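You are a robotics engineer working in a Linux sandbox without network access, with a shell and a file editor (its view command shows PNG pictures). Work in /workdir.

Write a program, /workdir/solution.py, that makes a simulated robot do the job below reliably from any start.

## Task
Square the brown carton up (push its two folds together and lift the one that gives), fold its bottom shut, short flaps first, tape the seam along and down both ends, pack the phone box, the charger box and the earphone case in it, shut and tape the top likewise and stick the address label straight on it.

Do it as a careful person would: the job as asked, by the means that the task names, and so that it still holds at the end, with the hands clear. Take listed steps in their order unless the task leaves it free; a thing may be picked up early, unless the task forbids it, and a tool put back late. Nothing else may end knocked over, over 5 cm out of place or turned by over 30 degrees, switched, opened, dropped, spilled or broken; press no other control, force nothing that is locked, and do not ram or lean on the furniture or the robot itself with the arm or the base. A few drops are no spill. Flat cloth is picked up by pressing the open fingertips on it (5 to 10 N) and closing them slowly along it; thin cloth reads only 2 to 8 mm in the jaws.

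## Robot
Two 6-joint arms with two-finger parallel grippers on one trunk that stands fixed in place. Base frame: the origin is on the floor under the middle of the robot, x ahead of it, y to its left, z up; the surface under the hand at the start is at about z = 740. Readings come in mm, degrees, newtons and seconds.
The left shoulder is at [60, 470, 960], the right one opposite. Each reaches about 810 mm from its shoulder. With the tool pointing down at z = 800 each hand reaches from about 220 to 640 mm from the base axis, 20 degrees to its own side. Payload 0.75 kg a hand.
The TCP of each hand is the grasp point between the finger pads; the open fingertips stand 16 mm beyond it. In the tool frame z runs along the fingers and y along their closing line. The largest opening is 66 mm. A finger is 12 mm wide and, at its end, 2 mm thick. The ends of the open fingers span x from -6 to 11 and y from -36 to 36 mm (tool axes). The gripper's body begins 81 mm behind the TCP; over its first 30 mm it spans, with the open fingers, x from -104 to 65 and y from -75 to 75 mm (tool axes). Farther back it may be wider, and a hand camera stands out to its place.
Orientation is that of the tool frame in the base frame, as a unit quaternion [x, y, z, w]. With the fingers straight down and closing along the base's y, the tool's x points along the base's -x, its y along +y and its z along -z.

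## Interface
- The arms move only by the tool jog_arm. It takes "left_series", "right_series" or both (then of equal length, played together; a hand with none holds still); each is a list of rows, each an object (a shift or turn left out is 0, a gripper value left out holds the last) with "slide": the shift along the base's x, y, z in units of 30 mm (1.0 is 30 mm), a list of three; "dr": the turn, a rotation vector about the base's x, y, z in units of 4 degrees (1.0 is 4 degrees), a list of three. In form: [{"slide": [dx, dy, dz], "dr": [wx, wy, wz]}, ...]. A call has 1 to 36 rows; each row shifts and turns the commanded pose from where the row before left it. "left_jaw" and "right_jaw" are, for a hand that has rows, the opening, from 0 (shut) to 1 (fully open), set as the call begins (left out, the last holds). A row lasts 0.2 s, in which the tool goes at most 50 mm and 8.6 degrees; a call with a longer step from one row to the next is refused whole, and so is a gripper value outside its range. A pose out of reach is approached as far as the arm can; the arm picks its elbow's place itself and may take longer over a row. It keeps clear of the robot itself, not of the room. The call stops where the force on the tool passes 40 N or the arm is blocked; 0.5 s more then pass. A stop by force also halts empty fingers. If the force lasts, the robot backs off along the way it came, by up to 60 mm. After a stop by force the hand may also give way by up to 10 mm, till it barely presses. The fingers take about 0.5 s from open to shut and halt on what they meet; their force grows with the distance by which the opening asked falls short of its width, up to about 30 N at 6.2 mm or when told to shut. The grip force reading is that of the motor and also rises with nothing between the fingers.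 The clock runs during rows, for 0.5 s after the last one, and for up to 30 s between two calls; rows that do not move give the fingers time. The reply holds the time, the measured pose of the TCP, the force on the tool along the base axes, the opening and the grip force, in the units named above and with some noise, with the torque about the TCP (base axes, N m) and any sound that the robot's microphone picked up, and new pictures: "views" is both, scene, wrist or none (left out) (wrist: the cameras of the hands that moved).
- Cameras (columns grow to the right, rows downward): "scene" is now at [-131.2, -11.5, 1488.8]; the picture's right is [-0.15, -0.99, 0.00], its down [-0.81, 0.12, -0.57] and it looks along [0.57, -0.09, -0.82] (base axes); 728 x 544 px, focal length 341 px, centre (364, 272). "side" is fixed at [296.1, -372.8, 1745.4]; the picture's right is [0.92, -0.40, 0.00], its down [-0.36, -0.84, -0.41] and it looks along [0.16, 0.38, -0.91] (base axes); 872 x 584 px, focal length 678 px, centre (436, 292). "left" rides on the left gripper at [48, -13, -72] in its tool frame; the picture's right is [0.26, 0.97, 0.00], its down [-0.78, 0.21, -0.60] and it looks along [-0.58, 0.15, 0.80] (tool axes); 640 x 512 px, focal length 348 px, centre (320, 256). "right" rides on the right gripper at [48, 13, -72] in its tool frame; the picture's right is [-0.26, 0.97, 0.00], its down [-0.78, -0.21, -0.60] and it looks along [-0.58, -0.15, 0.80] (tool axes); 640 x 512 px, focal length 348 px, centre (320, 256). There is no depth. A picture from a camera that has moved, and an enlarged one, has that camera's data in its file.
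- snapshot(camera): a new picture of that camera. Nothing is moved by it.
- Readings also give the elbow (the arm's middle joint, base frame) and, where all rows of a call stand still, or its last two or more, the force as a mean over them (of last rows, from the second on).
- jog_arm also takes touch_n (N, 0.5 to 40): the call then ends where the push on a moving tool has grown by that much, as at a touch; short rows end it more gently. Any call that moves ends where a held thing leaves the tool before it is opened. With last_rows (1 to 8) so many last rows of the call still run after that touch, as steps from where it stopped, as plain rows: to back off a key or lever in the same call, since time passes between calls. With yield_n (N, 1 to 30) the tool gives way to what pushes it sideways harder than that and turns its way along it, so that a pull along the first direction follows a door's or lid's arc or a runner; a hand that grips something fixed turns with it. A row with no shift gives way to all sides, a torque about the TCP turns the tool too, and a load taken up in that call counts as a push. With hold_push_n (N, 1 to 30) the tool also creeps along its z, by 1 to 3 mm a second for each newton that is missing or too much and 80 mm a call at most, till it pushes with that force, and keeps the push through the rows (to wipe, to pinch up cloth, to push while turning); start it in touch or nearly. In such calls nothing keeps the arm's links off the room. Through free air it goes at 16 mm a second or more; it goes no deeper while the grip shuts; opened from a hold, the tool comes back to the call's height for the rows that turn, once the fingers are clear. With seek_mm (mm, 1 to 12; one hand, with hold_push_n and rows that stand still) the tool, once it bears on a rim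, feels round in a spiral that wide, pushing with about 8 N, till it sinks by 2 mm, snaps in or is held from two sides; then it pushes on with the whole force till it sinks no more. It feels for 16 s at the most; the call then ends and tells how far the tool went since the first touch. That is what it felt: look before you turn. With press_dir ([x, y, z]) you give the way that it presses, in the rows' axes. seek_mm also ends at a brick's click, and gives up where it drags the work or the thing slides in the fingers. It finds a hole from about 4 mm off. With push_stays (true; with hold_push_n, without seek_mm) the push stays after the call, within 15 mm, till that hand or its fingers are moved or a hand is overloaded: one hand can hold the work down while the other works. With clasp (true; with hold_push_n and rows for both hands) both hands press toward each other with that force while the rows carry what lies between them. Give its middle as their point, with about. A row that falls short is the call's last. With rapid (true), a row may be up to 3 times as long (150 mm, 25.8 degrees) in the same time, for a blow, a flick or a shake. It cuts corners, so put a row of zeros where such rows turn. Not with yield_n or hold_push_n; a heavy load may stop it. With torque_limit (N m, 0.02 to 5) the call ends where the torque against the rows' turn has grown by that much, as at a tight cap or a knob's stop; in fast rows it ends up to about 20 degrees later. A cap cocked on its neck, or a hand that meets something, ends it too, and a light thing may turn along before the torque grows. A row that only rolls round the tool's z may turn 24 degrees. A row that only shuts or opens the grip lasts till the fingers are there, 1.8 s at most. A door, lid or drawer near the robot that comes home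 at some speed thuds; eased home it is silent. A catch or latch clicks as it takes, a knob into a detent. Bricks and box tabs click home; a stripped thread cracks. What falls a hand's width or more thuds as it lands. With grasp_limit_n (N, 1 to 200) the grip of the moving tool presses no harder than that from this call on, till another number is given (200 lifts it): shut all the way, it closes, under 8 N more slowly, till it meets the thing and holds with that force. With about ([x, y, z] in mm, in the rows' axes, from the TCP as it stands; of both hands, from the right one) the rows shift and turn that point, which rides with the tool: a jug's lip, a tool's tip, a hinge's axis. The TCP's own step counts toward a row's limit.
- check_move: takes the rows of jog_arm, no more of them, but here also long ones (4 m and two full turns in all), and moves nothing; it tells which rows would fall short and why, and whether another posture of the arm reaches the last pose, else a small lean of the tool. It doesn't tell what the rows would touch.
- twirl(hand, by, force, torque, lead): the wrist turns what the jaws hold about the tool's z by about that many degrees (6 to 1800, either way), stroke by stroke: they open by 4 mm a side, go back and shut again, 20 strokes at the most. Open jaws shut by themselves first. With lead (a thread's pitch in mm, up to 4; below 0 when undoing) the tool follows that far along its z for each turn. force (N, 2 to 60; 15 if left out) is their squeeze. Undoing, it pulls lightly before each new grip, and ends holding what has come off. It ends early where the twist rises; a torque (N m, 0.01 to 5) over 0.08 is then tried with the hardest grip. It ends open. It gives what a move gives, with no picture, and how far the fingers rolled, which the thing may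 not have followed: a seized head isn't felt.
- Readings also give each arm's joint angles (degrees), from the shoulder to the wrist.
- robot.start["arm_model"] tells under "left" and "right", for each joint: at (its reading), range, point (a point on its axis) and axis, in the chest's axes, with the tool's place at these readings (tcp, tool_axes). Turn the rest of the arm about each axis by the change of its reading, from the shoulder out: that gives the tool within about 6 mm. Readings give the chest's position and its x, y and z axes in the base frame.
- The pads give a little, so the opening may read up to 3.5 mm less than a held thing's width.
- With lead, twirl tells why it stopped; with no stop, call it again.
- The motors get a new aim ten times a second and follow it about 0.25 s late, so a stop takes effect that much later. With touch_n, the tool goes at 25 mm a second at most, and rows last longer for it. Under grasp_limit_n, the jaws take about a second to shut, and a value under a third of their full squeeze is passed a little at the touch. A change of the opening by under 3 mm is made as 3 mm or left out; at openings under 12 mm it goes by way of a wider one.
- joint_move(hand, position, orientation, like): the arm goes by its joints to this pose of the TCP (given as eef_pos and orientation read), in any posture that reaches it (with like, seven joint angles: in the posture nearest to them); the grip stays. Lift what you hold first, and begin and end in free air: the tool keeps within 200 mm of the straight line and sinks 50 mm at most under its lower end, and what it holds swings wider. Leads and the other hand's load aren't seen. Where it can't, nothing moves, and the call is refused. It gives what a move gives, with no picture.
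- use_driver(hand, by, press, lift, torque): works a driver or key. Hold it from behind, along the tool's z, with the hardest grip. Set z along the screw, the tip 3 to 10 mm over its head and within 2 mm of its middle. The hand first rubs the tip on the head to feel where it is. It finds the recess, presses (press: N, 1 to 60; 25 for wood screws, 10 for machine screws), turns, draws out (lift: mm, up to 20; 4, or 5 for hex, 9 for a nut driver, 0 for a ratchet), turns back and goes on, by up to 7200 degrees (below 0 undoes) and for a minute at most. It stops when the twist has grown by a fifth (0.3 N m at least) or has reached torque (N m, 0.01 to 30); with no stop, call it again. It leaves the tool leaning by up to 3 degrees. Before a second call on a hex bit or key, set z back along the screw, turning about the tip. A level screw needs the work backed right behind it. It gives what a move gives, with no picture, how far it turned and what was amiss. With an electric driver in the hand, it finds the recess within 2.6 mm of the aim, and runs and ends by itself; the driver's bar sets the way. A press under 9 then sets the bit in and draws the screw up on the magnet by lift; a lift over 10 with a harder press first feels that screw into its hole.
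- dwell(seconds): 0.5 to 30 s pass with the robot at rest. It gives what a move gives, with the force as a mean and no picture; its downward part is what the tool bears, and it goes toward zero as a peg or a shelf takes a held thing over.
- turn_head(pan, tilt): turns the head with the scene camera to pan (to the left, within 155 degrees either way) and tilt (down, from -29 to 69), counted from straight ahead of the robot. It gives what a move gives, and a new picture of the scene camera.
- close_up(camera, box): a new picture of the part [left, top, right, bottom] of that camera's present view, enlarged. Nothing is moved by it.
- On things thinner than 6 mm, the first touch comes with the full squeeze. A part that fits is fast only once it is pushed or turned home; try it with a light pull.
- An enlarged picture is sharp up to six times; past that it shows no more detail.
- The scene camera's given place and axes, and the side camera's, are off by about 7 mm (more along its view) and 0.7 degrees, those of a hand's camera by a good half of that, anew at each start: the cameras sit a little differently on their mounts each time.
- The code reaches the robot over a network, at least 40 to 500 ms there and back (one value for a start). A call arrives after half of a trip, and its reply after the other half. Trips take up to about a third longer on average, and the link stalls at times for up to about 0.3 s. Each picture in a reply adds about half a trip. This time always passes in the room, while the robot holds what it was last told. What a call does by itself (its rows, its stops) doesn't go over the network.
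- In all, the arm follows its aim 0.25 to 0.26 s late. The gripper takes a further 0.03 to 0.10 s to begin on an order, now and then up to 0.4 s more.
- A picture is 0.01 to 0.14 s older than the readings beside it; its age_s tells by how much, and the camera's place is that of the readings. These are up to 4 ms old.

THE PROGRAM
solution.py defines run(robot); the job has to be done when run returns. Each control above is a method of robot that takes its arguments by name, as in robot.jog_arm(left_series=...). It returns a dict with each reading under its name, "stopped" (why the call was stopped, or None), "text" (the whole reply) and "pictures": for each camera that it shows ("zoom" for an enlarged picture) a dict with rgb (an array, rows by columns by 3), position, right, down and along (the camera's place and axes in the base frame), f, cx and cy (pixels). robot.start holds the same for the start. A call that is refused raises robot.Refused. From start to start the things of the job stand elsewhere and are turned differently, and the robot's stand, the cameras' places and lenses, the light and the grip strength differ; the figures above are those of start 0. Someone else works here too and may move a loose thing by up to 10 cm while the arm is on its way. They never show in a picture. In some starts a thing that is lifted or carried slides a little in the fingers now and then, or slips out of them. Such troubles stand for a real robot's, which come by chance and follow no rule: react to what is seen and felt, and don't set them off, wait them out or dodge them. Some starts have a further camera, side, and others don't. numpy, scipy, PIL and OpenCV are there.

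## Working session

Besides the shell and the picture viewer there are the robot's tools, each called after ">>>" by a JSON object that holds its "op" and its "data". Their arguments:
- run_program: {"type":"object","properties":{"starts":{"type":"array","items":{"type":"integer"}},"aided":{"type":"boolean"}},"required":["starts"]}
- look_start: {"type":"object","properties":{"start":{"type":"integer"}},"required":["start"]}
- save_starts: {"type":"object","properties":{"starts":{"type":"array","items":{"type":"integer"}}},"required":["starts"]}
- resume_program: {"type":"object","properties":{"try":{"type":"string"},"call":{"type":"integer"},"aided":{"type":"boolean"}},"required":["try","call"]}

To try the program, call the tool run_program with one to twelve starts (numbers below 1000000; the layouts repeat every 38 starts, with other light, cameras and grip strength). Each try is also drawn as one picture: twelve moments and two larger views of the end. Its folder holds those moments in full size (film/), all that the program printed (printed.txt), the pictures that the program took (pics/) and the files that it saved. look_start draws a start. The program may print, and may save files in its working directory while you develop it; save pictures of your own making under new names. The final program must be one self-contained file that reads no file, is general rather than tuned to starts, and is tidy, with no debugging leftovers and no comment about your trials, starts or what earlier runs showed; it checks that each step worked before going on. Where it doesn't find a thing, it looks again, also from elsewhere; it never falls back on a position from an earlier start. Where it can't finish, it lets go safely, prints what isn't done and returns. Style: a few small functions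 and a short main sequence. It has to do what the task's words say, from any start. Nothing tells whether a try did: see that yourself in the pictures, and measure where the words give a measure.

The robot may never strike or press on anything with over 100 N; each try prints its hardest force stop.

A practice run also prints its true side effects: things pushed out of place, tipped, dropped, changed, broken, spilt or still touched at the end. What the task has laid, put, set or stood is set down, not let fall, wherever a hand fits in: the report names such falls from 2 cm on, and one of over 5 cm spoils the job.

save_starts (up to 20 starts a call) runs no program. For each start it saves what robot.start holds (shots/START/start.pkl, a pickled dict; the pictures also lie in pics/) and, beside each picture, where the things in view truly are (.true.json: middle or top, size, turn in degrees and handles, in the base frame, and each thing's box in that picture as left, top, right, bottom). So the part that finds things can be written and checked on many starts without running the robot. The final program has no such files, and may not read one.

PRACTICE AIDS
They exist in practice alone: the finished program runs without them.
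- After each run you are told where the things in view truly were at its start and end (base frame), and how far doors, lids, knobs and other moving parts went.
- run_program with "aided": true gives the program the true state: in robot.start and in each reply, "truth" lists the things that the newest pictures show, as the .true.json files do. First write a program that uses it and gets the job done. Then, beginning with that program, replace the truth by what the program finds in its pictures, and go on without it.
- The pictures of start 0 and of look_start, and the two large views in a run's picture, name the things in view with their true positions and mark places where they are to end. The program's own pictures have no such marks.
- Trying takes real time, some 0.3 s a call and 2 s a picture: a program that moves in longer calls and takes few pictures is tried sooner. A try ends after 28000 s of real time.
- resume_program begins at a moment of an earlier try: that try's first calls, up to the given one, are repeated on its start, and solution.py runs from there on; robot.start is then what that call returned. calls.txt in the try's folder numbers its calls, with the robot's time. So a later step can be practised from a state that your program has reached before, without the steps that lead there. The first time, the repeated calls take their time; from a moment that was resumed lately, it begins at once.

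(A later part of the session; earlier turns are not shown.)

```bash
cd /workdir && cat src/core.py
```

```text
"""Squares a flat carton up, tapes its bottom, packs it, tapes its top and labels it.

The arms and cameras are first calibrated against each other from pictures. Things are found by matching their edges in
the pictures, and every step ends with a look at what it did. The main sequence is STEPS and run(), at the end.
Lengths are in mm, angles in degrees and forces in N.
"""
import math
from collections import namedtuple
from contextlib import suppress
from functools import cache, cached_property, lru_cache, partial
from itertools import combinations, islice, product

import cv2
import numpy as np
from scipy.spatial.transform import Rotation

X, Y, Z = np.eye(3)
ZERO = np.zeros(3)
TABLE = 740.0


class Trouble(Exception):
    """A step did not work out."""


class Dropped(Trouble):
    """What a hand held has slipped out of it."""


# ---------------------------------------------------------------- geometry

# A place, an orientation, and the force that the hand is to exert there.
Pose = namedtuple('Pose', 'p R force', defaults=(ZERO,))
# A block on the table: the middle of its base, the way of its length, and its length, width and height.
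Thing = namedtuple('Thing', 'centre along size')


def vec(*values):
    return np.array(values, float)


def norm(v):
    return math.hypot(*v)


def cross(a, b):
    return vec(a[1] * b[2] - a[2] * b[1], a[2] * b[0] - a[0] * b[2], a[0] * b[1] - a[1] * b[0])


def unit(v):
    return np.asarray(v, float) / norm(v)


def sin(degrees):
    return math.sin(math.radians(degrees))


def cos(degrees):
    return math.cos(math.radians(degrees))


def wrap(degrees, period=360):
    return (degrees + period / 2) % period - period / 2


def level(yaw):
    """The horizontal direction with this yaw."""
    return vec(cos(yaw), sin(yaw), 0)


def compass(count):
    """Horizontal directions all round."""
    angles = (np.arange(count) + 0.5) * 2 * math.pi / count
    return np.c_[np.cos(angles), np.sin(angles), 0 * angles]


def yaw_of(v):
    return math.degrees(math.atan2(v[1], v[0]))


def at_height(p, z):
    return vec(p[0], p[1], z)


def rotation(degrees):
    return cv2.Rodrigues(np.radians(degrees))[0]


def turn(axis, degrees):
    return rotation(unit(axis) * degrees)


def turn_between(a, b):
    """Rotation vector in degrees that takes orientation a to b."""
    return np.degrees(Rotation.from_matrix(b @ a.T).as_rotvec())


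def frame(z, x=None, y=None):
    """The orientation with this z axis whose x or y axis is nearest to the one given."""
    z = unit(z)
    x = unit(cross(cross(z, x) if y is None else y, z))
    return np.c_[x, cross(z, x), z]


def blend(a, b, s):
    return Pose(a.p + s * (b.p - a.p), rotation(turn_between(a.R, b.R) * s) @ a.R, a.force + s * (b.force - a.force))


def shifted(pose, shift, force=ZERO):
    return Pose(pose.p + shift, pose.R, force)


def distances(points, thing):
    """How far points are from a thing."""
    local = (points - thing.centre) @ np.c_[thing.along, cross(Z, thing.along), Z]
    beyond = np.c_[np.abs(local[:, :2]) - np.divide(thing.size[:2], 2), local[:, 2] - thing.size[2]]
    return np.linalg.norm(np.maximum(beyond, 0), axis=1) + np.minimum(beyond.max(1), 0)


# ---------------------------------------------------------------- arms

SHOULDER = vec(60, -470, 960)       # of the right arm; the left one is its mirror image
UPPER_ARM, FOREARM, HAND, ELBOW_SET = 305.9, 300.0, 200.0, 11.31
JOINT_LOW = vec(-173, -102, 28, -176, 4, -176)      # the wrist is never taken through its stretched posture
JOINT_HIGH = vec(173, 68, 176, 176, 124, 176)
STIFFNESS = vec(1.5, 3.8, 3.4, 0.9, 1.8, 0.17) * 1000       # N mm per degree
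FRICTION = vec(0.1, 0.62, 0.45, 0.2, 0.26, 0.2)             # degrees by which a moving joint trails
SAG = 7.6                                                   # N of its own weight that the arm does not make up for
FINGERTIPS = Pose(vec(0, 0, 16), np.eye(3))
# The hand as groups of balls (x, y, z in the tool frame, and radius): rail and wrist, camera, bracket; and one shut finger.
HAND_PARTS = [np.array([(x, y, -85, 16) for x in (-7, 7) for y in (-62, -31, 0, 31, 62)]
                       + [(0, 0, -122, 28), (0, 0, -160, 36), (0, 0, -200, 34)]),
              np.array([(54, 0, -82, 22), (25, 0, -95, 14)]),
              np.array([(-90, -10, -117, 24), (-90, 10, -117, 24), (-45, 0, -112, 24)])]
FINGER_BALLS = np.array([(x * (0.35 * back + 1), 0.34 * back, 16 - back, 3 + back / 25)
                         for back in (2, 20, 40, 64) for x in (-1, 0, 1)])


class Arm:
    """Kinematics of one arm, and the aims that make its soft joints follow a path and press as asked.

    Poses are those of the working frame: the fingertips, or the part of a held thing that does the work.
    """

    def __init__(self, name):
        self.name = name
        self.side = 1 if name == 'left' else -1
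        self.mirror = np.diag([1.0, -self.side, 1.0])
        self.camera = Camera(name, self)
        self.work, self.load, self.cargo = FINGERTIPS, 0.0, []
        self.force = ZERO
        self.offsets = np.zeros(6)      # true joint angles less their readings
        self.way = np.zeros(6)
        self.leads = np.array([-FRICTION, FRICTION])
        self.joints = self.goal = self.aim = self.width = self.droop = self.adrift = None

    def tcp(self, q):
        upper, fore = 90 - q[1] - ELBOW_SET, 90 - q[1] - q[2]
        wrist = (level(q[0]) * (UPPER_ARM * cos(upper) + FOREARM * cos(fore))
                 + Z * (UPPER_ARM * sin(upper) + FOREARM * sin(fore)))
        T = rotation(Z * q[0]) @ rotation(Y * -fore) @ rotation(X * q[3]) @ rotation(Y * q[4]) @ rotation(X * q[5])
        R = np.c_[-T[:, 2], T[:, 1], T[:, 0]]
        return Pose(self.mirror @ (SHOULDER + wrist + HAND * R[:, 2]), self.mirror @ R @ self.mirror)

    def pose_at(self, q):
        p, R, _ = self.tcp(q)
        return Pose(p + R @ self.work.p, R @ self.work.R)

    @property
    def pose(self):
        """Where the working frame is."""
        return self.pose_at(self.joints)

    @property
    def target(self):
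        """Where the working frame was last sent."""
        return self.pose_at(self.goal)._replace(force=self.force)

    @property
    def busy(self):
        """Whether the hand holds something, or holds it down."""
        return bool(self.load) or self.force.any()

    def hold(self, pose, weight, cargo):
        """Makes the frame of a held thing, which is at this pose, the working frame; cargo is its balls in that frame."""
        p, R, _ = self.tcp(self.joints)
        self.work, self.load, self.cargo = Pose(R.T @ (pose.p - p), R.T @ pose.R), weight, cargo

    def holding_at(self, pose):
        """The working frame's pose when the fingertips are at this one."""
        return Pose(pose.p + pose.R @ (self.work.p - FINGERTIPS.p), pose.R @ self.work.R)

    def release(self):
        self.work, self.load, self.cargo = FINGERTIPS, 0.0, []

    def posture(self, pose):
        """The joint angles that put the working frame at this pose; None if there are none."""
        R = pose.R @ self.work.R.T
        wrist = self.mirror @ (pose.p - R @ self.work.p - HAND * R[:, 2]) - SHOULDER
        span, out = norm(wrist), norm(wrist[:2])
        if not 60 < span < UPPER_ARM + FOREARM:
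            return None
        upper = math.atan2(wrist[2], out) + math.acos((UPPER_ARM ** 2 + span ** 2 - FOREARM ** 2) / (2 * UPPER_ARM * span))
        fore = math.degrees(math.atan2(wrist[2] - UPPER_ARM * math.sin(upper), out - UPPER_ARM * math.cos(upper)))
        q1, q2 = yaw_of(wrist), 90 - math.degrees(upper) - ELBOW_SET
        R = self.mirror @ R @ self.mirror
        T = rotation(Y * fore) @ rotation(Z * -q1) @ np.c_[R[:, 2], R[:, 1], -R[:, 0]]
        q = vec(q1, q2, 90 - fore - q2, yaw_of((-T[2, 0], T[1, 0])), math.degrees(math.acos(np.clip(T[0, 0], -1, 1))),
                yaw_of((T[0, 2], T[0, 1])))
        return q if np.all(q - self.offsets > JOINT_LOW) and np.all(q - self.offsets < JOINT_HIGH) else None

    def solve(self, pose, near=None):
        q = self.posture(pose)
        if q is None or near is not None and np.abs(q - near).max() > 50:
            raise Trouble(f'the {self.name} hand cannot reach {np.round(pose.p)}')
        return q

    def reaches(self, pose):
        """Whether the arm gets there with its elbow well bent and its wrist off its limits."""
        q = self.posture(pose)
        return q is not None and q[2] > 48 and q[4] > 13 and np.abs(q[[3, 5]]).max() < 162

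    def homeward(self, point):
        """The horizontal direction from a point to the shoulder."""
        return unit(at_height(self.mirror @ SHOULDER - point, 0))

    def raised(self, pose, height):
        """A pose this far above another, tipped toward the shoulder if it can't be reached otherwise."""
        axis = cross(Z, self.homeward(pose.p))
        poses = [Pose(pose.p + height * Z, turn(axis, lean) @ pose.R) for lean in range(0, 45, 4)]
        return next(filter(self.reaches, poses), poses[0])

    def hand_balls(self, pose, opening):
        """The groups of balls (middles, radii) that make up the hand at this pose, with its fingers that far apart."""
        fingers = [(FINGER_BALLS + (0, opening / 2, 0, 0)) * (1, side, 1, 1) for side in (-1, 1)]
        return [(pose.p + (part[:, :3] - self.work.p) @ self.work.R @ pose.R.T, part[:, 3]) for part in HAND_PARTS + fingers]

    def clearance(self, pose, things, opening):
        """The least room between things and the hand with what it holds."""
        cargo = [([pose.p + pose.R @ middle], [radius]) for middle, radius in self.cargo]
        middles, radii = map(np.concatenate, zip(*self.hand_balls(pose, opening), *cargo))
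        return min([(distances(middles, thing) - radii).min() for thing in things], default=math.inf)

    def limbs(self):
        """The arm as it stands, in groups of balls whose hulls hold it."""
        q, hand = self.joints, self.hand_balls(self.pose, self.width)
        elbow = self.mirror @ (SHOULDER + UPPER_ARM * (level(q[0]) * sin(q[1] + ELBOW_SET) + Z * cos(q[1] + ELBOW_SET)))
        return [(middles, radii + 3) for middles, radii in hand] + [(np.array([hand[0][0][-1], elbow]), vec(38, 55)),
                                                                   (np.array([elbow, self.mirror @ SHOULDER]), vec(55, 55))]

    def levers(self, q, point):
        """Shift in mm, per radian of each joint, of a point fixed in the tool frame."""
        places = [self.tcp(q + 0.01 * step) for step in np.vstack([np.zeros(6), np.eye(6)])]
        places = np.array([p + R @ point for p, R, _ in places])
        return (places[1:] - places[0]) / math.radians(0.01)

    def lead_to(self, q, force):
        """The aim for the next row: ahead of q by what friction, weight and the wanted force take up."""
        step = q - self.goal
        self.way = np.clip(self.way + step / 0.08, -1, 1)
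        self.goal, self.force = q, force
        torque = self.levers(q, vec(0, 0, -0.7 * HAND))[:, 2] * SAG
        if self.load or force.any():
            torque += self.levers(q, self.work.p) @ force + self.levers(q, self.work.p / 2)[:, 2] * self.load
        return self.tcp(q - self.offsets + (self.leads * [1 - self.way, 1 + self.way]).sum(0) / 2 + torque / STIFFNESS)

    def learn(self):
        """Takes from what the joints are off by, in free air, how far ahead their aims have to be."""
        error = self.goal - self.joints
        self.leads = self.leads + error * np.array([self.way < -0.5, self.way > 0.5])
        self.leads = np.clip(self.leads, -3 * FRICTION - 0.5, 3 * FRICTION + 0.5)
        self.way = np.where(np.abs(error) > 0.1, np.sign(error), self.way)

    def set_offsets(self, offsets):
        self.joints, self.goal = self.joints + offsets - self.offsets, self.goal + offsets - self.offsets
        self.offsets = offsets

    def lag(self):
        """How far the working frame is short of where it was sent."""
        return self.target.p - self.pose.p


def row_count(a, b, mm, degrees):
    return max(1, math.ceil(max(norm(b.p - a.p) / mm, norm(turn_between(a.R, b.R)) / degrees,
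                                norm(b.force - a.force) / 3) - 1e-6))


class Rig:
    """The robot, with moves along poses for one arm or both."""

    def __init__(self, robot):
        self.robot = robot
        self.left, self.right = self.arms = Arm('left'), Arm('right')
        self.head = Camera('scene')
        self.heard = []
        self.scene = Scene()
        self.read(robot.start)
        for arm in self.arms:
            self.restart(arm)
            arm.aim = Pose(arm.aim.p, frame(-Z, y=Y))

    def read(self, reply):
        for arm in self.arms:
            if arm.name + '_width' in reply:
                arm.joints = np.delete(vec(*reply[arm.name + '_joint angles']), 2) + arm.offsets
                arm.width = reply[arm.name + '_width']
        for line in reply['text'].split('\n'):
            if line.startswith('heard:'):
                self.heard += line[6:].replace(',', ' ').split()
        return reply

    def call(self, control, **arguments):
        try:
            return self.read(getattr(self.robot, control)(**arguments))
        except self.robot.Refused as refusal:
            raise Trouble(f'{control} was refused: {refusal}')

    @staticmethod
    def restart(arm):
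        """At the start and after a stop, the controller aims a little above where the arm is."""
        arm.goal, arm.aim, arm.force = arm.joints, shifted(arm.tcp(arm.joints - arm.offsets), 8 * Z), ZERO
        arm.way, arm.adrift = np.zeros(6), True

    def find_aim(self, arm):
        """Tells where the controller aims: coming home from the same side, the arm always rests equally far off that."""
        self.play({arm: [(arm.goal - back, ZERO) for back in (2, 4, 6, 4, 2, 1, 0, 0)]})
        rest = arm.tcp(arm.joints - arm.offsets)
        arm.droop = arm.droop or Pose(rest.p - arm.aim.p, rest.R @ arm.aim.R.T); pr(self.n,'aim',arm.name,rest.p-arm.droop.p-arm.aim.p,turn_between(arm.aim.R,arm.droop.R.T@rest.R))
        arm.aim, arm.adrift = Pose(rest.p - arm.droop.p, arm.droop.R.T @ rest.R), False

    def move(self, paths, speed=25, jaws=None, rest=0, **options):
        """Takes the arms along their paths, {arm: pose or poses}, in step; speed is in mm a row."""
        paths = {arm: [path] if isinstance(path, Pose) else list(path) for arm, path in paths.items()}
        here = {arm: arm.target for arm in paths}
        tracks = {arm: [(arm.goal, arm.force)] for arm in paths}
        for i in range(max(map(len, paths.values()))):
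            there = {arm: path[min(i, len(path) - 1)] for arm, path in paths.items()}
            rows = max(row_count(here[arm], there[arm], speed, min(6, 2 + speed / 5)) for arm in paths)
            for arm, track in tracks.items():
                for row in range(1, rows + 1):
                    pose = blend(here[arm], there[arm], row / rows)
                    track.append((arm.solve(pose, near=track[-1][0]), pose.force))
            here = there
        self.play({arm: track[1:] + track[-1:] * rest for arm, track in tracks.items()}, jaws, **options)

    def route(self, arm, pose, opening):
        """Joint angles, a row apart, on the lowest way to a pose that keeps the hand off the obstacles."""
        def room(q):
            return arm.clearance(arm.pose_at(q), obstacles, opening)

        end, obstacles, routes = arm.solve(pose), self.scene.obstacles(), []
        for height in (0, 40, 80, 130, 190):
            try:
                stops = [arm.goal] + [arm.solve(arm.raised(arm.pose_at(q), height)) for q in (arm.goal, end) if height] + [end]
            except Trouble:
                break
            route = [a + (b - a) * s for a, b in zip(stops, stops[1:])
                     for s in np.linspace(0, 1, 2 + int(np.abs((b - a) / vec(4, 4, 4, 7, 7, 8)).max()))[1:]]
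            routes.append((min(map(room, route)), route))
            if routes[-1][0] > min(25, room(arm.goal) - 2, room(end) - 2):
                break
        return max(routes, key=lambda route: route[0])[1]

    def swing(self, poses, jaws=None):
        """Takes the arms through free air to their poses, {arm: pose}."""
        routes = {arm: self.route(arm, pose, max(arm.width, (jaws or {}).get(arm, 0))) for arm, pose in poses.items()}
        rows = max(map(len, routes.values()))
        self.play({arm: [(route[min(row, len(route) - 1)], ZERO) for row in range(rows)] for arm, route in routes.items()}, jaws)

    def play(self, tracks, jaws=None, **options):
        """Sends rows that lead the arms through their tracks of (joint angles, force)."""
        series = {arm: [] for arm in tracks}
        for steps in zip(*tracks.values()):
            aims = {arm: arm.lead_to(*step) for arm, step in zip(tracks, steps)}
            parts = max(row_count(arm.aim, aim, 48, 8.3) for arm, aim in aims.items())
            for arm, aim in aims.items():
                series[arm] += parts * [{'slide': list((aim.p - arm.aim.p) / 30 / parts),
                                         'dr': list(turn_between(arm.aim.R, aim.R) / 4 / parts)}]
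                arm.aim = aim
        options.update({arm.name + '_jaw': float(np.clip(mm / 66, 0, 1)) for arm, mm in (jaws or {}).items()})
        for first in range(0, max(map(len, series.values())), 36):
            reply = self.call('jog_arm', **{arm.name + '_series': rows[first:first + 36]
                                            for arm, rows in series.items()}, **options)
            emptied = [arm for arm in self.arms if arm.load and arm.width < 10]
            if reply['stopped'] or emptied or 'out of reach' in reply['text']:
                for arm in self.arms if reply['stopped'] else tracks:
                    self.restart(arm)
                if emptied or 'left the tool' in (reply['stopped'] or ''):
                    for arm in self.arms:
                        arm.release()
                    raise Dropped('something slipped out of a hand')
                raise Trouble(reply['stopped'] or 'an arm was in its own way or the other one\'s')

    def settle(self, *arms, within=1.5):
        """Corrects what the arms, in free air, are off by."""
        for _ in range(3):
            off = [arm for arm in arms if norm(arm.lag()) > within]
            if not off:
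                break
            for arm in off:
                arm.learn()
            self.play({arm: [(arm.goal, arm.force)] for arm in off})

    def reach(self, paths, **options):
        self.move(paths, **options)
        self.settle(*paths)

    def feel(self, ways, most=30):
        """Edges the arms on the way they came, {arm: direction}, until each is held up; tells whether all were."""
        trails = {arm: [arm.pose.p @ way] for arm, way in ways.items()}
        for _ in range(int(most / 3)):
            self.move({arm: shifted(arm.target, 3 * ways[arm], arm.force) for arm in trails})
            for arm, trail in list(trails.items()):
                trail.append(arm.pose.p @ ways[arm])
                if len(trail) > 2 and trail[-1] - trail[-3] < 2.2:
                    del trails[arm]
            if not trails:
                return True
        return False

    def grip(self, arm, opening, **options):
        """Sets the opening in mm and gives the fingers time."""
        self.play({arm: [(arm.goal, arm.force)] * 4}, {arm: opening}, **options)

    def retire(self, *arms):
        """Takes the hands that are not busy up and aside, out of the head's view of the table."""
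        homes = {arm: Pose(vec(280, 520 * arm.side, 1060), frame(-Z, x=-X)) for arm in arms or self.arms if not arm.busy}
        away = {arm: home for arm, home in homes.items() if norm(arm.target.p - home.p) > 5}
        if away:
            self.swing(away)
        for arm in homes:
            if arm.adrift:
                self.find_aim(arm)

    def wait(self, seconds):
        parts = math.ceil(seconds / 30)
        for _ in range(parts):
            self.call('dwell', seconds=seconds / parts)


def leaning(toward, lean, x=None, y=None):
    """Fingers down, with the hand tipped toward this horizontal direction."""
    return frame(-Z * cos(lean) - toward * sin(lean), x=x, y=y)
```

```bash
cd /workdir && cat src/scene.py && cat src/find.py
```

```text
# ---------------------------------------------------------------- where things are

# A standing carton: the middle of its upper rim, at the height of the long flaps' hinges, the way of its seam, how far it
# is off square, how far its upper flaps are folded in, from the side that the seam points to on, and whether tape holds them.
Box = namedtuple('Box', 'top along skew flaps taped', defaults=(0.0, UPRIGHT, False))
# A lying carton: the middle of its lower right edge, the way to its left fold, and how far it is open.
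Tube = namedtuple('Tube', 'corner along opening')
LONG_SIDES, SHORT_SIDES = (90, 270), (0, 180)       # in degrees from the way of the seam
SIDES = LONG_SIDES + SHORT_SIDES
# The part of the table where a thing is looked for: its middle and half sizes, and how far the thing may be turned.
WHEREABOUTS = {'goods': ((450, 10), (220, 290), 90), 'label': ((610, 110), (170, 200), 50),
               'tape gun': ((520, -500), (170, 170), 50)}
# The score from which a match is trusted.
SURE = {'phone box': 0.33, 'charger box': 0.33, 'earphone case': 0.28, 'label': 0.33, 'tape gun': 0.3, 'held gun': 0.2,
        'fallen gun': 0.25, 'carton': 0.26}


def block_round(gun, margin=0):
    return Thing(at_height(gun.p + gun.R @ vec(-141, 51, 0), TABLE), gun.R[:, 0], (307 + 2 * margin, 125 + 2 * margin, 58))


def model_of(box):
    return BOTTOM_UP if box.top[2] > TABLE + WALL + FLAP / 2 else TOP_UP


def values_of(box):
    return vec(*box.top[:2], yaw_of(box.along), box.skew, *box.flaps)


class Scene:
    """Where the things of the job were last seen."""

    def __init__(self):
        self.edge = self.mat = self.carton = self.tube = self.box = self.gun = self.gun_home = self.label = None
        self.side, self.back = -600, 700
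        self.goods, self.places = {}, {}        # the goods known to lie on the table; where each thing was last
        self.misses, self.doubts = [], []       # grips that missed; places at which a hand's camera made nothing out

    @property
    def feeder(self):
        label = self.label
        return [label, Thing(label.centre + 26 * label.along, label.along, (120, 122, 75))] if label else []

    @property
    def wall(self):
        return Thing(vec(0, self.side - 516, TABLE), X, (4000, 1000, 2000))

    @property
    def placard(self):
        return Thing(vec(self.back + 200, -260, TABLE), X, (400, 480, 100))

    def screens(self):
        """The blocks that may hide a thing on the table, or whose print may be taken for one."""
        blocks = [(self.placard.centre + 50 * Z, np.eye(3), np.divide(self.placard.size, 2))]
        return blocks + (model_of(self.box)(values_of(self.box), ZERO).blocks if self.box else [])

    def obstacles(self):
        return [thing for thing in (self.carton, self.gun and block_round(self.gun), *self.feeder, *self.goods.values()) if thing]

    def note(self, name, values, height=0.0):
        centre, along = vec(*values[:2], TABLE + height), level(values[2])
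        self.places[name] = centre
        if name == 'tape gun':
            self.gun = lying_gun(GUN_HUB, *values)
        elif name == 'label':
            self.label = Thing(centre, along, SIZES[name])
        else:
            self.goods[name] = Thing(centre, along, SIZES[name])

    def note_tube(self, x, y, yaw, opening):
        along, overhang, height = level(yaw), SHORT * cos(opening), SHORT * sin(opening) + 2 * CARD
        self.box, self.tube = None, Tube(vec(x, y, TABLE) + along * (overhang - LONG / 2), along, opening)
        self.carton = Thing(vec(x, y, TABLE) + along * overhang / 2, along, (LONG + abs(overhang), WALL + 2 * FLAP, height))

    def note_box(self, box):
        rise, spread = FLAP * cos(min(map(abs, box.flaps))), -FLAP * sin(min(0, *box.flaps))
        size = (LONG + 8, SHORT + 8 + 2 * spread, box.top[2] - TABLE + rise + 2)
        self.box, self.carton = box, Thing(at_height(box.top, TABLE), box.along, size)


def make_sure(rig, name, point, radius, match_in):
    """Looks, if need be again and from elsewhere, till the views give a good match; gives its values."""
    for views in views_of(rig, point, radius):
        match = match_in(views)
        if match.score > SURE[name]:
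            return match.values
    raise Trouble(f'the {name} is nowhere to be seen')


def find(rig, name):
    """Finds a good, the label or the tape gun: near where it was last, or else wherever such a thing may lie."""
    def look_within(middle, reach):
        rig.scene.note(name, make_sure(rig, name, vec(*middle, TABLE + 30), max(reach) + 110,
                                       lambda views: search(views, KINDS[name], vec(*middle, 0), reach, swing, screens)))

    screens = rig.scene.screens() if name in STOWAGE else ()
    *area, swing = WHEREABOUTS['goods' if name in STOWAGE else name]
    if name in rig.scene.places:
        with suppress(Trouble):
            return look_within(rig.scene.places[name][:2], (125, 125))
    look_within(*area)


def find_fallen_gun(rig):
    """Finds the tape gun where it belongs, or else by its handle, whichever way round and up it has come to lie."""
    def model(values, eye):
        return gun_at(lying_gun(GUN_HANDLE, *values), eye)

    def match_in(views):
        views = [view.without(rig.scene.carton) for view in views]
        x, y, yaw = search(views, HANDLE, middle, (230, 300), 90).values
        options = [(vec(x, y, yaw + about, upturned), 36, 8) for about, upturned in product((0, 180), (0, 1))]
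        return best_of(locate(views, model, [guess], (reach, reach), swing, 5, 2, vec(10, 10, 5, 0.1))
                       for guess, reach, swing in options + [(at_home, 70, 35)])

    home, middle = rig.scene.gun_home, vec(460, -370, 0)
    at_home = vec(*(home.p + home.R @ GUN_HANDLE)[:2], yaw_of(home.R[:, 0]), 0)
    rig.scene.gun = lying_gun(GUN_HANDLE, *make_sure(rig, 'fallen gun', middle + TABLE * Z, 400, match_in))
    return rig.scene.gun


def match_close(views, name, centre, along):
    """The best match of a thing from close by, where an error in the hand's height shows on a box; that is the last value."""
    def model(values, eye):
        return placed(KINDS[name].model(values[:3], eye - values[3] * Z), values[3] * Z, np.eye(3))

    def within(reach, swing, *changes):
        guesses = [vec(*centre[:2], yaw_of(along), centre[2] - TABLE) + (0, 0, *change) for change in ((0, 0), *changes)]
        return locate(views, model, guesses, (reach, reach), swing, 4, spread=vec(10, 10, 5, 3 if 'box' in name else 0.01))

    if name == 'earphone case':
        near = within(12, 8, (90, 0))
    else:
        near = within(10, 8, *[(0, -7), (0, 4)] * int('box' in name and centre[2] == TABLE))
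    far = within(80, 0)
    return far if far.score > near.score + 0.06 else near


def confirm(rig, arm, name, centre, along):
    """Looks from a hand at what it is about to take; tells whether it is still there, and notes where it is if that shows.

    If the hand's camera makes nothing out, the thing has to be found again; when it is then where it was, that will do.
    """
    scene, (values, score) = rig.scene, match_close([look(rig, arm.camera)], name, centre, along)
    there = norm(values[:2] - centre[:2]) < 22
    if score > SURE[name] * (0.7 if there else 1):
        scene.note(name, values[:3], values[3])
        return there
    if any(norm(centre[:2] - place) < 12 for place in scene.doubts):
        return True
    scene.doubts.append(centre[:2])
    scene.goods.pop(name, None)
    return False


def match_flat(views):
    values, score = locate(views, LYING, [vec(420, -240, 90)], (190, 210), 110, 10, 5)
    return Match(np.r_[values, 2], score)


def roof_of(tube):
    """The middle of the lying carton's upper wall."""
    return tube.corner + tube.along * (LONG / 2 - SHORT * cos(tube.opening)) + Z * (SHORT * sin(tube.opening) + 1.5 * CARD)


def match_tube(views, tube, reach, swing):
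    """The best match of the lying carton, however far it is open, within reach and swing of where it is expected."""
    spread = vec(10, 10, 5, 8)
    guesses = [vec(*roof_of(tube._replace(opening=opening))[:2], yaw_of(tube.along), opening) for opening in (2, 30, 55, 88)]
    values = locate(views, LYING, guesses, reach, swing, 8, 1, spread).values
    return refine(views, LYING, tune(views, LYING, values, 3, np.arange(2, 110, 3)), spread)


def find_flat(rig):
    rig.scene.note_tube(*make_sure(rig, 'carton', vec(430, -170, TABLE), 400, match_flat))


def find_tube(rig):
    tube = rig.scene.tube
    middle = tube.corner + 35 * tube.along + 60 * Z
    rig.scene.note_tube(*make_sure(rig, 'carton', middle, 290, lambda views: match_tube(views, tube, (45, 70), 16)))


def match_box(views, box, reach, swing, sides=SIDES, skews=(-7, 0, 7)):
    """The best match of the standing carton within reach and swing of this one; the flaps on these sides may stand anyhow."""
    model, spread = model_of(box), vec(10, 10, 5, 5, 8, 8, 8, 8)
    guesses = [values_of(box._replace(skew=box.skew + skew)) for skew in skews]
    values = locate(views, model, guesses, (reach, reach), swing, 7, 2, spread).values
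    expected = refine(views, model, values, spread)
    values = tune(views, model, values, 3, values[3] + steps(9, 3))
    for side in sides:
        if side % 180 or min(values[5::2]) < 70:
            values = tune(views, model, values, 4 + side // 90, np.arange(-42, 91, 4) if side % 180 else np.arange(-10, 103, 4))
    return best_of([expected, refine(views, model, values, spread)])


def find_box(rig, box, *sides, reach=28, swing=12):
    """Finds the standing carton, which is expected as given, and how far the flaps on these sides are folded in."""
    def match_in(views):
        match = match_box(views, box, reach, swing, sides, (0,))
        for enough, wider in ((0.31, 35), (SURE['carton'], 90)):
            if match.score < enough:
                match = best_of([match, match_box(views, box, 120, wider, () if box.taped else SIDES)])
        return match

    x, y, yaw, skew, *flaps = make_sure(rig, 'carton', box.top - 20 * Z, 190 + reach, match_in)
    rig.scene.note_box(Box(vec(x, y, box.top[2]), level(yaw), skew, tuple(flaps), box.taped))
    return rig.scene.box


def find_loose_carton(rig):
    """Finds the carton, whose flaps are still straight, whether it lies flat, lies open or stands."""
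    def match_in(views):
        return best_of([match_flat(views), match_tube(views, tube, (130, 150), 45), match_box(views, box, 130, 90, ())])

    middle = vec(410, -170, TABLE)
    tube, box = Tube(middle - 35 * Y, Y, 2), Box(middle + vec(0, 50, FLAP + WALL), level(125))
    x, y, yaw, *more = make_sure(rig, 'carton', middle + 60 * Z, 400, match_in)
    if len(more) == 1:
        rig.scene.note_tube(x, y, yaw, *more)
    else:
        rig.scene.note_box(Box(vec(x, y, box.top[2]), level(yaw), more[0], tuple(more[1:])))


def survey(rig):
    rig.retire()
    rig.scene.edge, rig.scene.back, rig.scene.mat, rig.scene.side = bare_wood(look(rig, rig.head))
    for name in KINDS:
        find(rig, name)
    find_flat(rig)
# ---------------------------------------------------------------- finding things by their edges

# Points on the edges of something, the ways these edges run, and the blocks (middle, axes, half sizes) that can hide them.
# A model makes such a shape from some values, the first of them x, y and yaw, and from the place of the eye.
Shape = namedtuple('Shape', 'points ways blocks')
# A model's values, and how well its edges then agree with the pictures.
Match = namedtuple('Match', 'values score')


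def best_of(matches):
    return max(matches, key=lambda match: match.score)


@cache
def block_edges(size, spacing):
    points, ways = [], []
    for axis, length in enumerate(size):
        count = round(length / spacing)
        for corner in {(a * size[axis - 2] / 2, b * size[axis - 1] / 2) for a in (-1, 1) for b in (-1, 1)}:
            points += [np.roll((length * ((i + 0.5) / count - 0.5), *corner), axis) for i in range(count)]
            ways += count * [np.eye(3)[axis]]
    return np.array(points), np.array(ways)


def block(middle, size, axes=np.eye(3), spacing=8):
    points, ways = block_edges(size, spacing)
    return Shape(middle + points @ axes.T, ways @ axes.T, [(middle, axes, np.divide(size, 2))])


def ring(middle, radius, count):
    return Shape(middle + compass(count) * radius, np.cross(Z, compass(count)), [])


def drum(middle, radius, width, eye, count):
    """The near face of a cylinder about z, the half of its far rim that shows, and its sides."""
    near, facing = Z * math.copysign(width / 2, eye[2] - middle[2]), turn(Z, yaw_of(eye - middle) - 90)
    rim = compass(count)[:count // 2] @ facing.T
    sides = [middle + facing[:, 0] * radius * side + near * part for side in (-1, 1) for part in np.linspace(-0.8, 0.8, 6)]
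    far = Shape(middle - near + rim * radius, np.cross(Z, rim), [])
    return joined(ring(middle + near, radius, count), far, Shape(sides, 12 * [Z], []))


def pebble(middle, size, eye):
    """The outline of a block with well rounded edges."""
    reach = compass(90) @ frame(middle - eye, x=vec(1, 0.1, 0)).T * np.divide(size, 2)
    rim = np.cbrt(reach) / (np.abs(reach) ** (4 / 3)).sum(1, keepdims=True) ** 0.25 * np.divide(size, 2)
    run = np.cumsum(np.linalg.norm(rim - np.roll(rim, 1, axis=0), axis=1))
    points = np.array([np.interp(np.linspace(0, run[-1], 41), run, column, period=run[-1]) for column in rim.T]).T
    return Shape(middle + (points[1:] + points[:-1]) / 2, np.diff(points, axis=0), [])


def joined(*shapes):
    return Shape(np.vstack([shape.points for shape in shapes]), np.vstack([shape.ways for shape in shapes]),
                 [solid for shape in shapes for solid in shape.blocks])


def placed(shape, p, R):
    blocks = [(p + R @ middle, R @ axes, half) for middle, axes, half in shape.blocks]
    return Shape(p + shape.points @ R.T, shape.ways @ R.T, blocks)


def on_table(make):
    """The model of a thing that stands on the table; make gives its shape from the eye's place and the further values."""
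    def model(values, eye):
        p, R = vec(*values[:2], TABLE), turn(Z, values[2])
        return placed(make((eye - p) @ R, *values[3:]), p, R)
    return model


def in_sight(view, shape):
    """Which points of a shape none of its own blocks hides."""
    clear = np.ones(len(shape.points), bool)
    for middle, axes, half in shape.blocks:
        starts, ends = (shape.points - middle) @ axes, (view.p - middle) @ axes
        crossings = (np.multiply.outer((-1, 1), np.maximum(half - 0.3, 0))[:, None] - starts) / (ends - starts + 1e-9)
        enter, leave = crossings.min(0).max(1), crossings.max(0).min(1)
        clear &= (leave <= np.maximum(enter, 0)) | (enter > 1)
    return np.flatnonzero(clear)


def agreement(views, model, values, tolerance, shifts=ZERO[None], most=1000):
    """How well the edges of a model, moved by each of the shifts, lie on those in the views."""
    total, count = 0.0, 0
    for view in views:
        shape = model(values, view.p)
        chosen = in_sight(view, shape)
        chosen = chosen[::1 + len(chosen) // most]
        near = view.nearness(tolerance * view.f / 100 / math.ceil(norm(shape.points.mean(0) - view.p) / 100))
        points = shape.points[chosen] + shifts[:, None]
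        total += view.sample(near, *view.trace(points, shape.ways[chosen])).sum(1)
        count += 0.3 * len(chosen) + 0.7 * view.shows(points).sum(1)
    return total / count


def scan(views, model, guess, reach, swing, step, keep=1):
    """The best few places, within reach in x and y and swing in yaw of a guess, on a grid with this step in mm."""
    shifts = np.array([(x, y, 0) for x in steps(reach[0], step) for y in steps(reach[1], step)])
    radius = np.linalg.norm(model(guess, views[0].p).points[:, :2] - guess[:2], axis=1).max()
    moves = [np.pad(vec(0, 0, yaw), (0, len(guess) - 3)) for yaw in steps(swing, math.degrees(1.3 * step / radius))]
    scores = np.array([agreement(views, model, guess + move, step, shifts, 100 if len(shifts) > 200 else 300) for move in moves])
    best = []
    for _ in range(keep):
        i, j = np.unravel_index(scores.argmax(), scores.shape)
        best.append(guess + moves[i] + np.pad(shifts[j], (0, len(guess) - 3)))
        scores[max(0, i - 2):i + 3, np.linalg.norm(shifts - shifts[j], axis=1) < 2.5 * step] = -1
    return best


def evidence(view, shape):
    """How much of a shape's edges a view bears out, less how much it does not; edges that coincide there count once."""
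    chosen = np.intersect1d(in_sight(view, shape), np.flatnonzero(view.shows(shape.points)))
    scale = view.f / norm(shape.points.mean(0) - view.p)
    pixels, ways = map(np.float32, view.trace(shape.points[chosen], shape.ways[chosen]))
    along, across = (axes @ pixels.T - (axes * pixels).sum(1)[:, None] for axes in (ways, ways[:, ::-1] * np.float32((1, -1))))
    overlap = np.exp(-np.minimum((along ** 2 / 64 + across ** 2 / 16) / scale ** 2 + 4 - 4 * (ways @ ways.T) ** 2, 20)).sum(1)
    return ((view.sample(view.nearness(4 * scale), pixels, ways) - 0.27) / overlap).sum()


def tune(views, model, values, index, options):
    """The values with one of them changed to the option that suits the views best; in doubt, it stays about as it is."""
    def merit(option):
        return sum(evidence(view, model(option, view.p)) for view in views) + 2 * math.exp(-((option - values)[index] / 14) ** 2)

    return max((np.where(np.arange(len(values)) == index, option, values) for option in options), key=merit)


def steps(reach, step):
    return np.linspace(-reach, reach, 2 * math.ceil(reach / step) + 1)


def refine(views, model, values, spread, reaches=(4, 2.5, 1.5)):
    """Draws the edges of a model onto the nearest clear ones, within these reaches in mm."""
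    for reach in reaches:
        pulls = []
        for view in views:
            shape = model(values, view.p)
            chosen = in_sight(view, shape)
            scale = view.f / norm(shape.points.mean(0) - view.p)
            pixels, ways = view.trace(shape.points[chosen], shape.ways[chosen])
            normals, offsets = ways[:, ::-1] * (-1, 1), steps(max(2, 1.5 * reach * scale), 0.5)
            clarity = view.sample(view.nearness(1), pixels + normals * offsets[:, None, None], ways)
            nearest = (clarity * np.exp(-(offsets[:, None] / offsets[-1]) ** 2)).argmax(0)
            weights = np.maximum(clarity[nearest, np.arange(len(chosen))], 0) * min(1, 1 / scale)
            pulls.append((view, chosen, pixels + normals * offsets[nearest, None], normals * weights[:, None]))

        def residuals(values):
            return np.concatenate([((view.pixels(model(values, view.p).points[chosen]) - goals) * normals).sum(1)
                                   for view, chosen, goals, normals in pulls])

        values = fit(residuals, values, spread, (reach / 2, reach / 4))[0]
    return Match(values, np.mean([agreement(views, model, values, tolerance) for tolerance in (2, 5)]))


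def locate(views, model, guesses, reach, swing, step=6, keep=2, spread=vec(10, 10, 5)):
    """The best match of a model within reach and swing of some guesses."""
    found = [values for guess in guesses for values in scan(views, model, guess, reach, swing, step, keep)]
    found = [scan(views, model, values, (step, step), min(swing, 5), 3)[0] for values in found]
    return best_of(refine(views, model, values, spread) for values in found)


def plan_of(view, tint, x, y, height=0.0):
    """A weighted sum of log red, green and blue, on a level grid."""
    points = np.dstack(np.meshgrid(x, y, [TABLE + height], indexing='ij'))
    shade = np.log(view.rgb + np.float32(12)) @ np.float32(tint)
    return cv2.remap(shade, np.float32(view.pixels(points)), None, cv2.INTER_LINEAR, None, cv2.BORDER_REPLICATE)


def contrasts(view, kind, middle, reach):
    """The places within reach of a middle, and by how much the colour of this kind of thing stands out at each."""
    x, y = (middle[i] + steps(reach[i] + 60, 4) for i in (0, 1))
    plan = plan_of(view, kind.tint, x, y, kind.height)
    contrast = cv2.GaussianBlur(plan, (0, 0), kind.radius / 8) - cv2.GaussianBlur(plan, (0, 0), kind.radius / 3)
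    return np.dstack(np.meshgrid(x, y, indexing='ij'))[12:-12, 12:-12], contrast[12:-12, 12:-12]


def exposed(view, shape, screens):
    """Whether these blocks leave nearly all of a shape open to a view."""
    return len(in_sight(view, shape._replace(blocks=screens))) > 0.85 * len(shape.points)


def search(views, kind, guess, reach, swing, screens=()):
    """The best match in outline and colour of a kind of thing, among the places that either points to and no screen hides."""
    def match_near(place):
        values, score = locate(views, kind.model, [vec(*place[:2], guess[2])], (45, 45), swing, 5)
        colours = [contrasts(view, kind, values, (8, 8))[1].max()
                   for view in views if exposed(view, kind.model(values, view.p), screens)]
        return Match(values, score * np.clip(max(colours, default=0) / 0.12, 0, 1))

    places, contrast = contrasts(views[0], kind, guess, reach)
    peaks = contrast >= cv2.dilate(contrast, np.ones((15, 15)))
    places = [*places[peaks][np.argsort(-contrast[peaks])[:3]], *scan(views, kind.model, guess, reach, swing, 8, 3)]
    return best_of(map(match_near, places))


# ---------------------------------------------------------------- what the things look like

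LONG, SHORT, WALL, FLAP, CARD = 220.0, 150.0, 96.0, 76.0, 3.3      # inner sizes of the carton, and its thickness
SIZES = {'phone box': (140, 58, 34), 'charger box': (75, 50, 34), 'earphone case': (58, 46, 24), 'label': (114, 76, 75)}
# The gun's frame: the origin in the roller, x from the handle to the roller, y to the blade's side.
GUN_HANDLE, GUN_HUB, GUN_HEIGHT = vec(-235, 32.6, 0), vec(-105.2, 59.7, 0), 29.0
UPRIGHT, SHUT = (0, 0, 0, 0), (90, 90, 90, 90)


def tube(skew, upper=UPRIGHT, lower=UPRIGHT):
    """The carton about its middle, skew degrees off square, with its flaps folded in by these angles from side x on."""
    a, b, parts = X * LONG / 2, level(90 + skew) * SHORT / 2, []
    for side, (middle, half) in enumerate(((a, b), (b, -a), (-a, -b), (-b, a))):
        along, outward, length, hinge = unit(half), cross(unit(half), Z), (SHORT, LONG)[side % 2], WALL / 2 - (3.7, 0)[side % 2]
        middle = middle + outward * CARD / 2
        parts.append(block(middle, (length, CARD, 2 * hinge), np.c_[along, outward, Z], 10))
        for up, angle in ((Z, upper[side]), (-Z, lower[side])):
            way = up * cos(angle) - outward * sin(angle)
            axes = np.c_[along, cross(way, along), way]
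            parts.append(block(middle + up * hinge + way * FLAP / 2, (length - 5, CARD, FLAP), axes, 10))
    return joined(*parts)


@lru_cache
def lying_tube(opening):
    """The carton on a long wall, its left fold toward x, with the middle of its upper wall over the origin."""
    return placed(tube(90 - opening), vec(SHORT / 2 * cos(opening), 0, CARD + SHORT / 2 * sin(opening)), np.c_[X, Z, -Y])


def gun_shape(eye):
    face = ring(GUN_HUB + 24 * Z, 38, 36) if eye[2] > 0 else block(vec(-100, 43, -27), (160, 58, 0), spacing=12)
    handle = block(GUN_HANDLE + 5 * X, (125, 22, 26), spacing=6)
    return joined(drum(GUN_HUB, 54, 48, eye, 48), face, drum(ZERO, 12, 52, eye, 16), handle)


def lying_gun(point, x, y, yaw, upturned=0):
    """The pose of the gun on the table, with this point of it at x, y."""
    R = turn(Z, yaw) @ (turn(X, 180) @ turn(Y, 4) if upturned > 0.5 else np.eye(3))
    return Pose(vec(x, y, TABLE + GUN_HEIGHT) - at_height(R @ point, (R @ GUN_HUB)[2]), R)


def gun_at(pose, eye):
    return placed(gun_shape((eye - pose.p) @ pose.R), pose.p, pose.R)


# A model, and the thing's most telling patch: weights of log red, green and blue that mark it, its height and its radius.
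Kind = namedtuple('Kind', 'model tint height radius')
KINDS = {
    'phone box': Kind(on_table(lambda eye: block(17 * Z, SIZES['phone box'], spacing=6)), (-0.2, 0.4, 0.6), 28, 45),
    'charger box': Kind(on_table(lambda eye: block(17 * Z, SIZES['charger box'], spacing=4)), (1, -0.5, -0.3), 12, 28),
    'earphone case': Kind(on_table(lambda eye: pebble(12 * Z, (59, 46.5, 26), eye)), (-0.7, 1, -0.3), 14, 24),
    'label': Kind(on_table(lambda eye: block(75 * Z, (114, 76, 0), spacing=5)), (0.3, 0.3, 0.4), 75, 38),
    'tape gun': Kind(lambda values, eye: gun_at(lying_gun(GUN_HUB, *values), eye), (-1, 0, 1), 54, 30),
}
HANDLE = Kind(on_table(lambda eye: block(25 * Z, (125, 22, 26), spacing=5)), (-1, 0, 1), 30, 16)
LYING = on_table(lambda eye, opening=2: lying_tube(opening))
BOTTOM_UP = on_table(lambda eye, skew, *flaps: placed(tube(skew, flaps), Z * (FLAP + WALL / 2), np.eye(3)))
TOP_UP = on_table(lambda eye, skew, *flaps: placed(tube(skew, flaps, SHUT), Z * (CARD / 2 + WALL / 2), np.eye(3)))


def bare_wood(view):
    """Where the bare table ends: in x at its front and at the placard, in y at the mat and on the right."""
    def steepest_rise(x, y, percentile, span):
        """Along x or y, whichever runs in steps of 4 mm, the place where the red of the wood sets in most sharply."""
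        plan = plan_of(view, (1, 0, -1), x, y)
        places, plan = (x, plan) if abs(x[1] - x[0]) == 4 else (y, plan.T)
        redness = np.percentile(plan, percentile, axis=1)
        return (places[span:] + places[:-span])[(redness[span:] - redness[:-span]).argmax()] / 2

    front = steepest_rise(np.arange(200, 400, 4), np.arange(-400, 150, 8), 35, 1) + 12
    return (front, steepest_rise(np.arange(860, 560, -4), np.arange(-340, -100, 8), 20, 6),
            steepest_rise(front + np.arange(20, 260, 6), np.arange(334, 126, -4), 50, 5),
            steepest_rise(front + np.arange(10, 480, 6), np.arange(-820, -560, 4), 65, 2))
```

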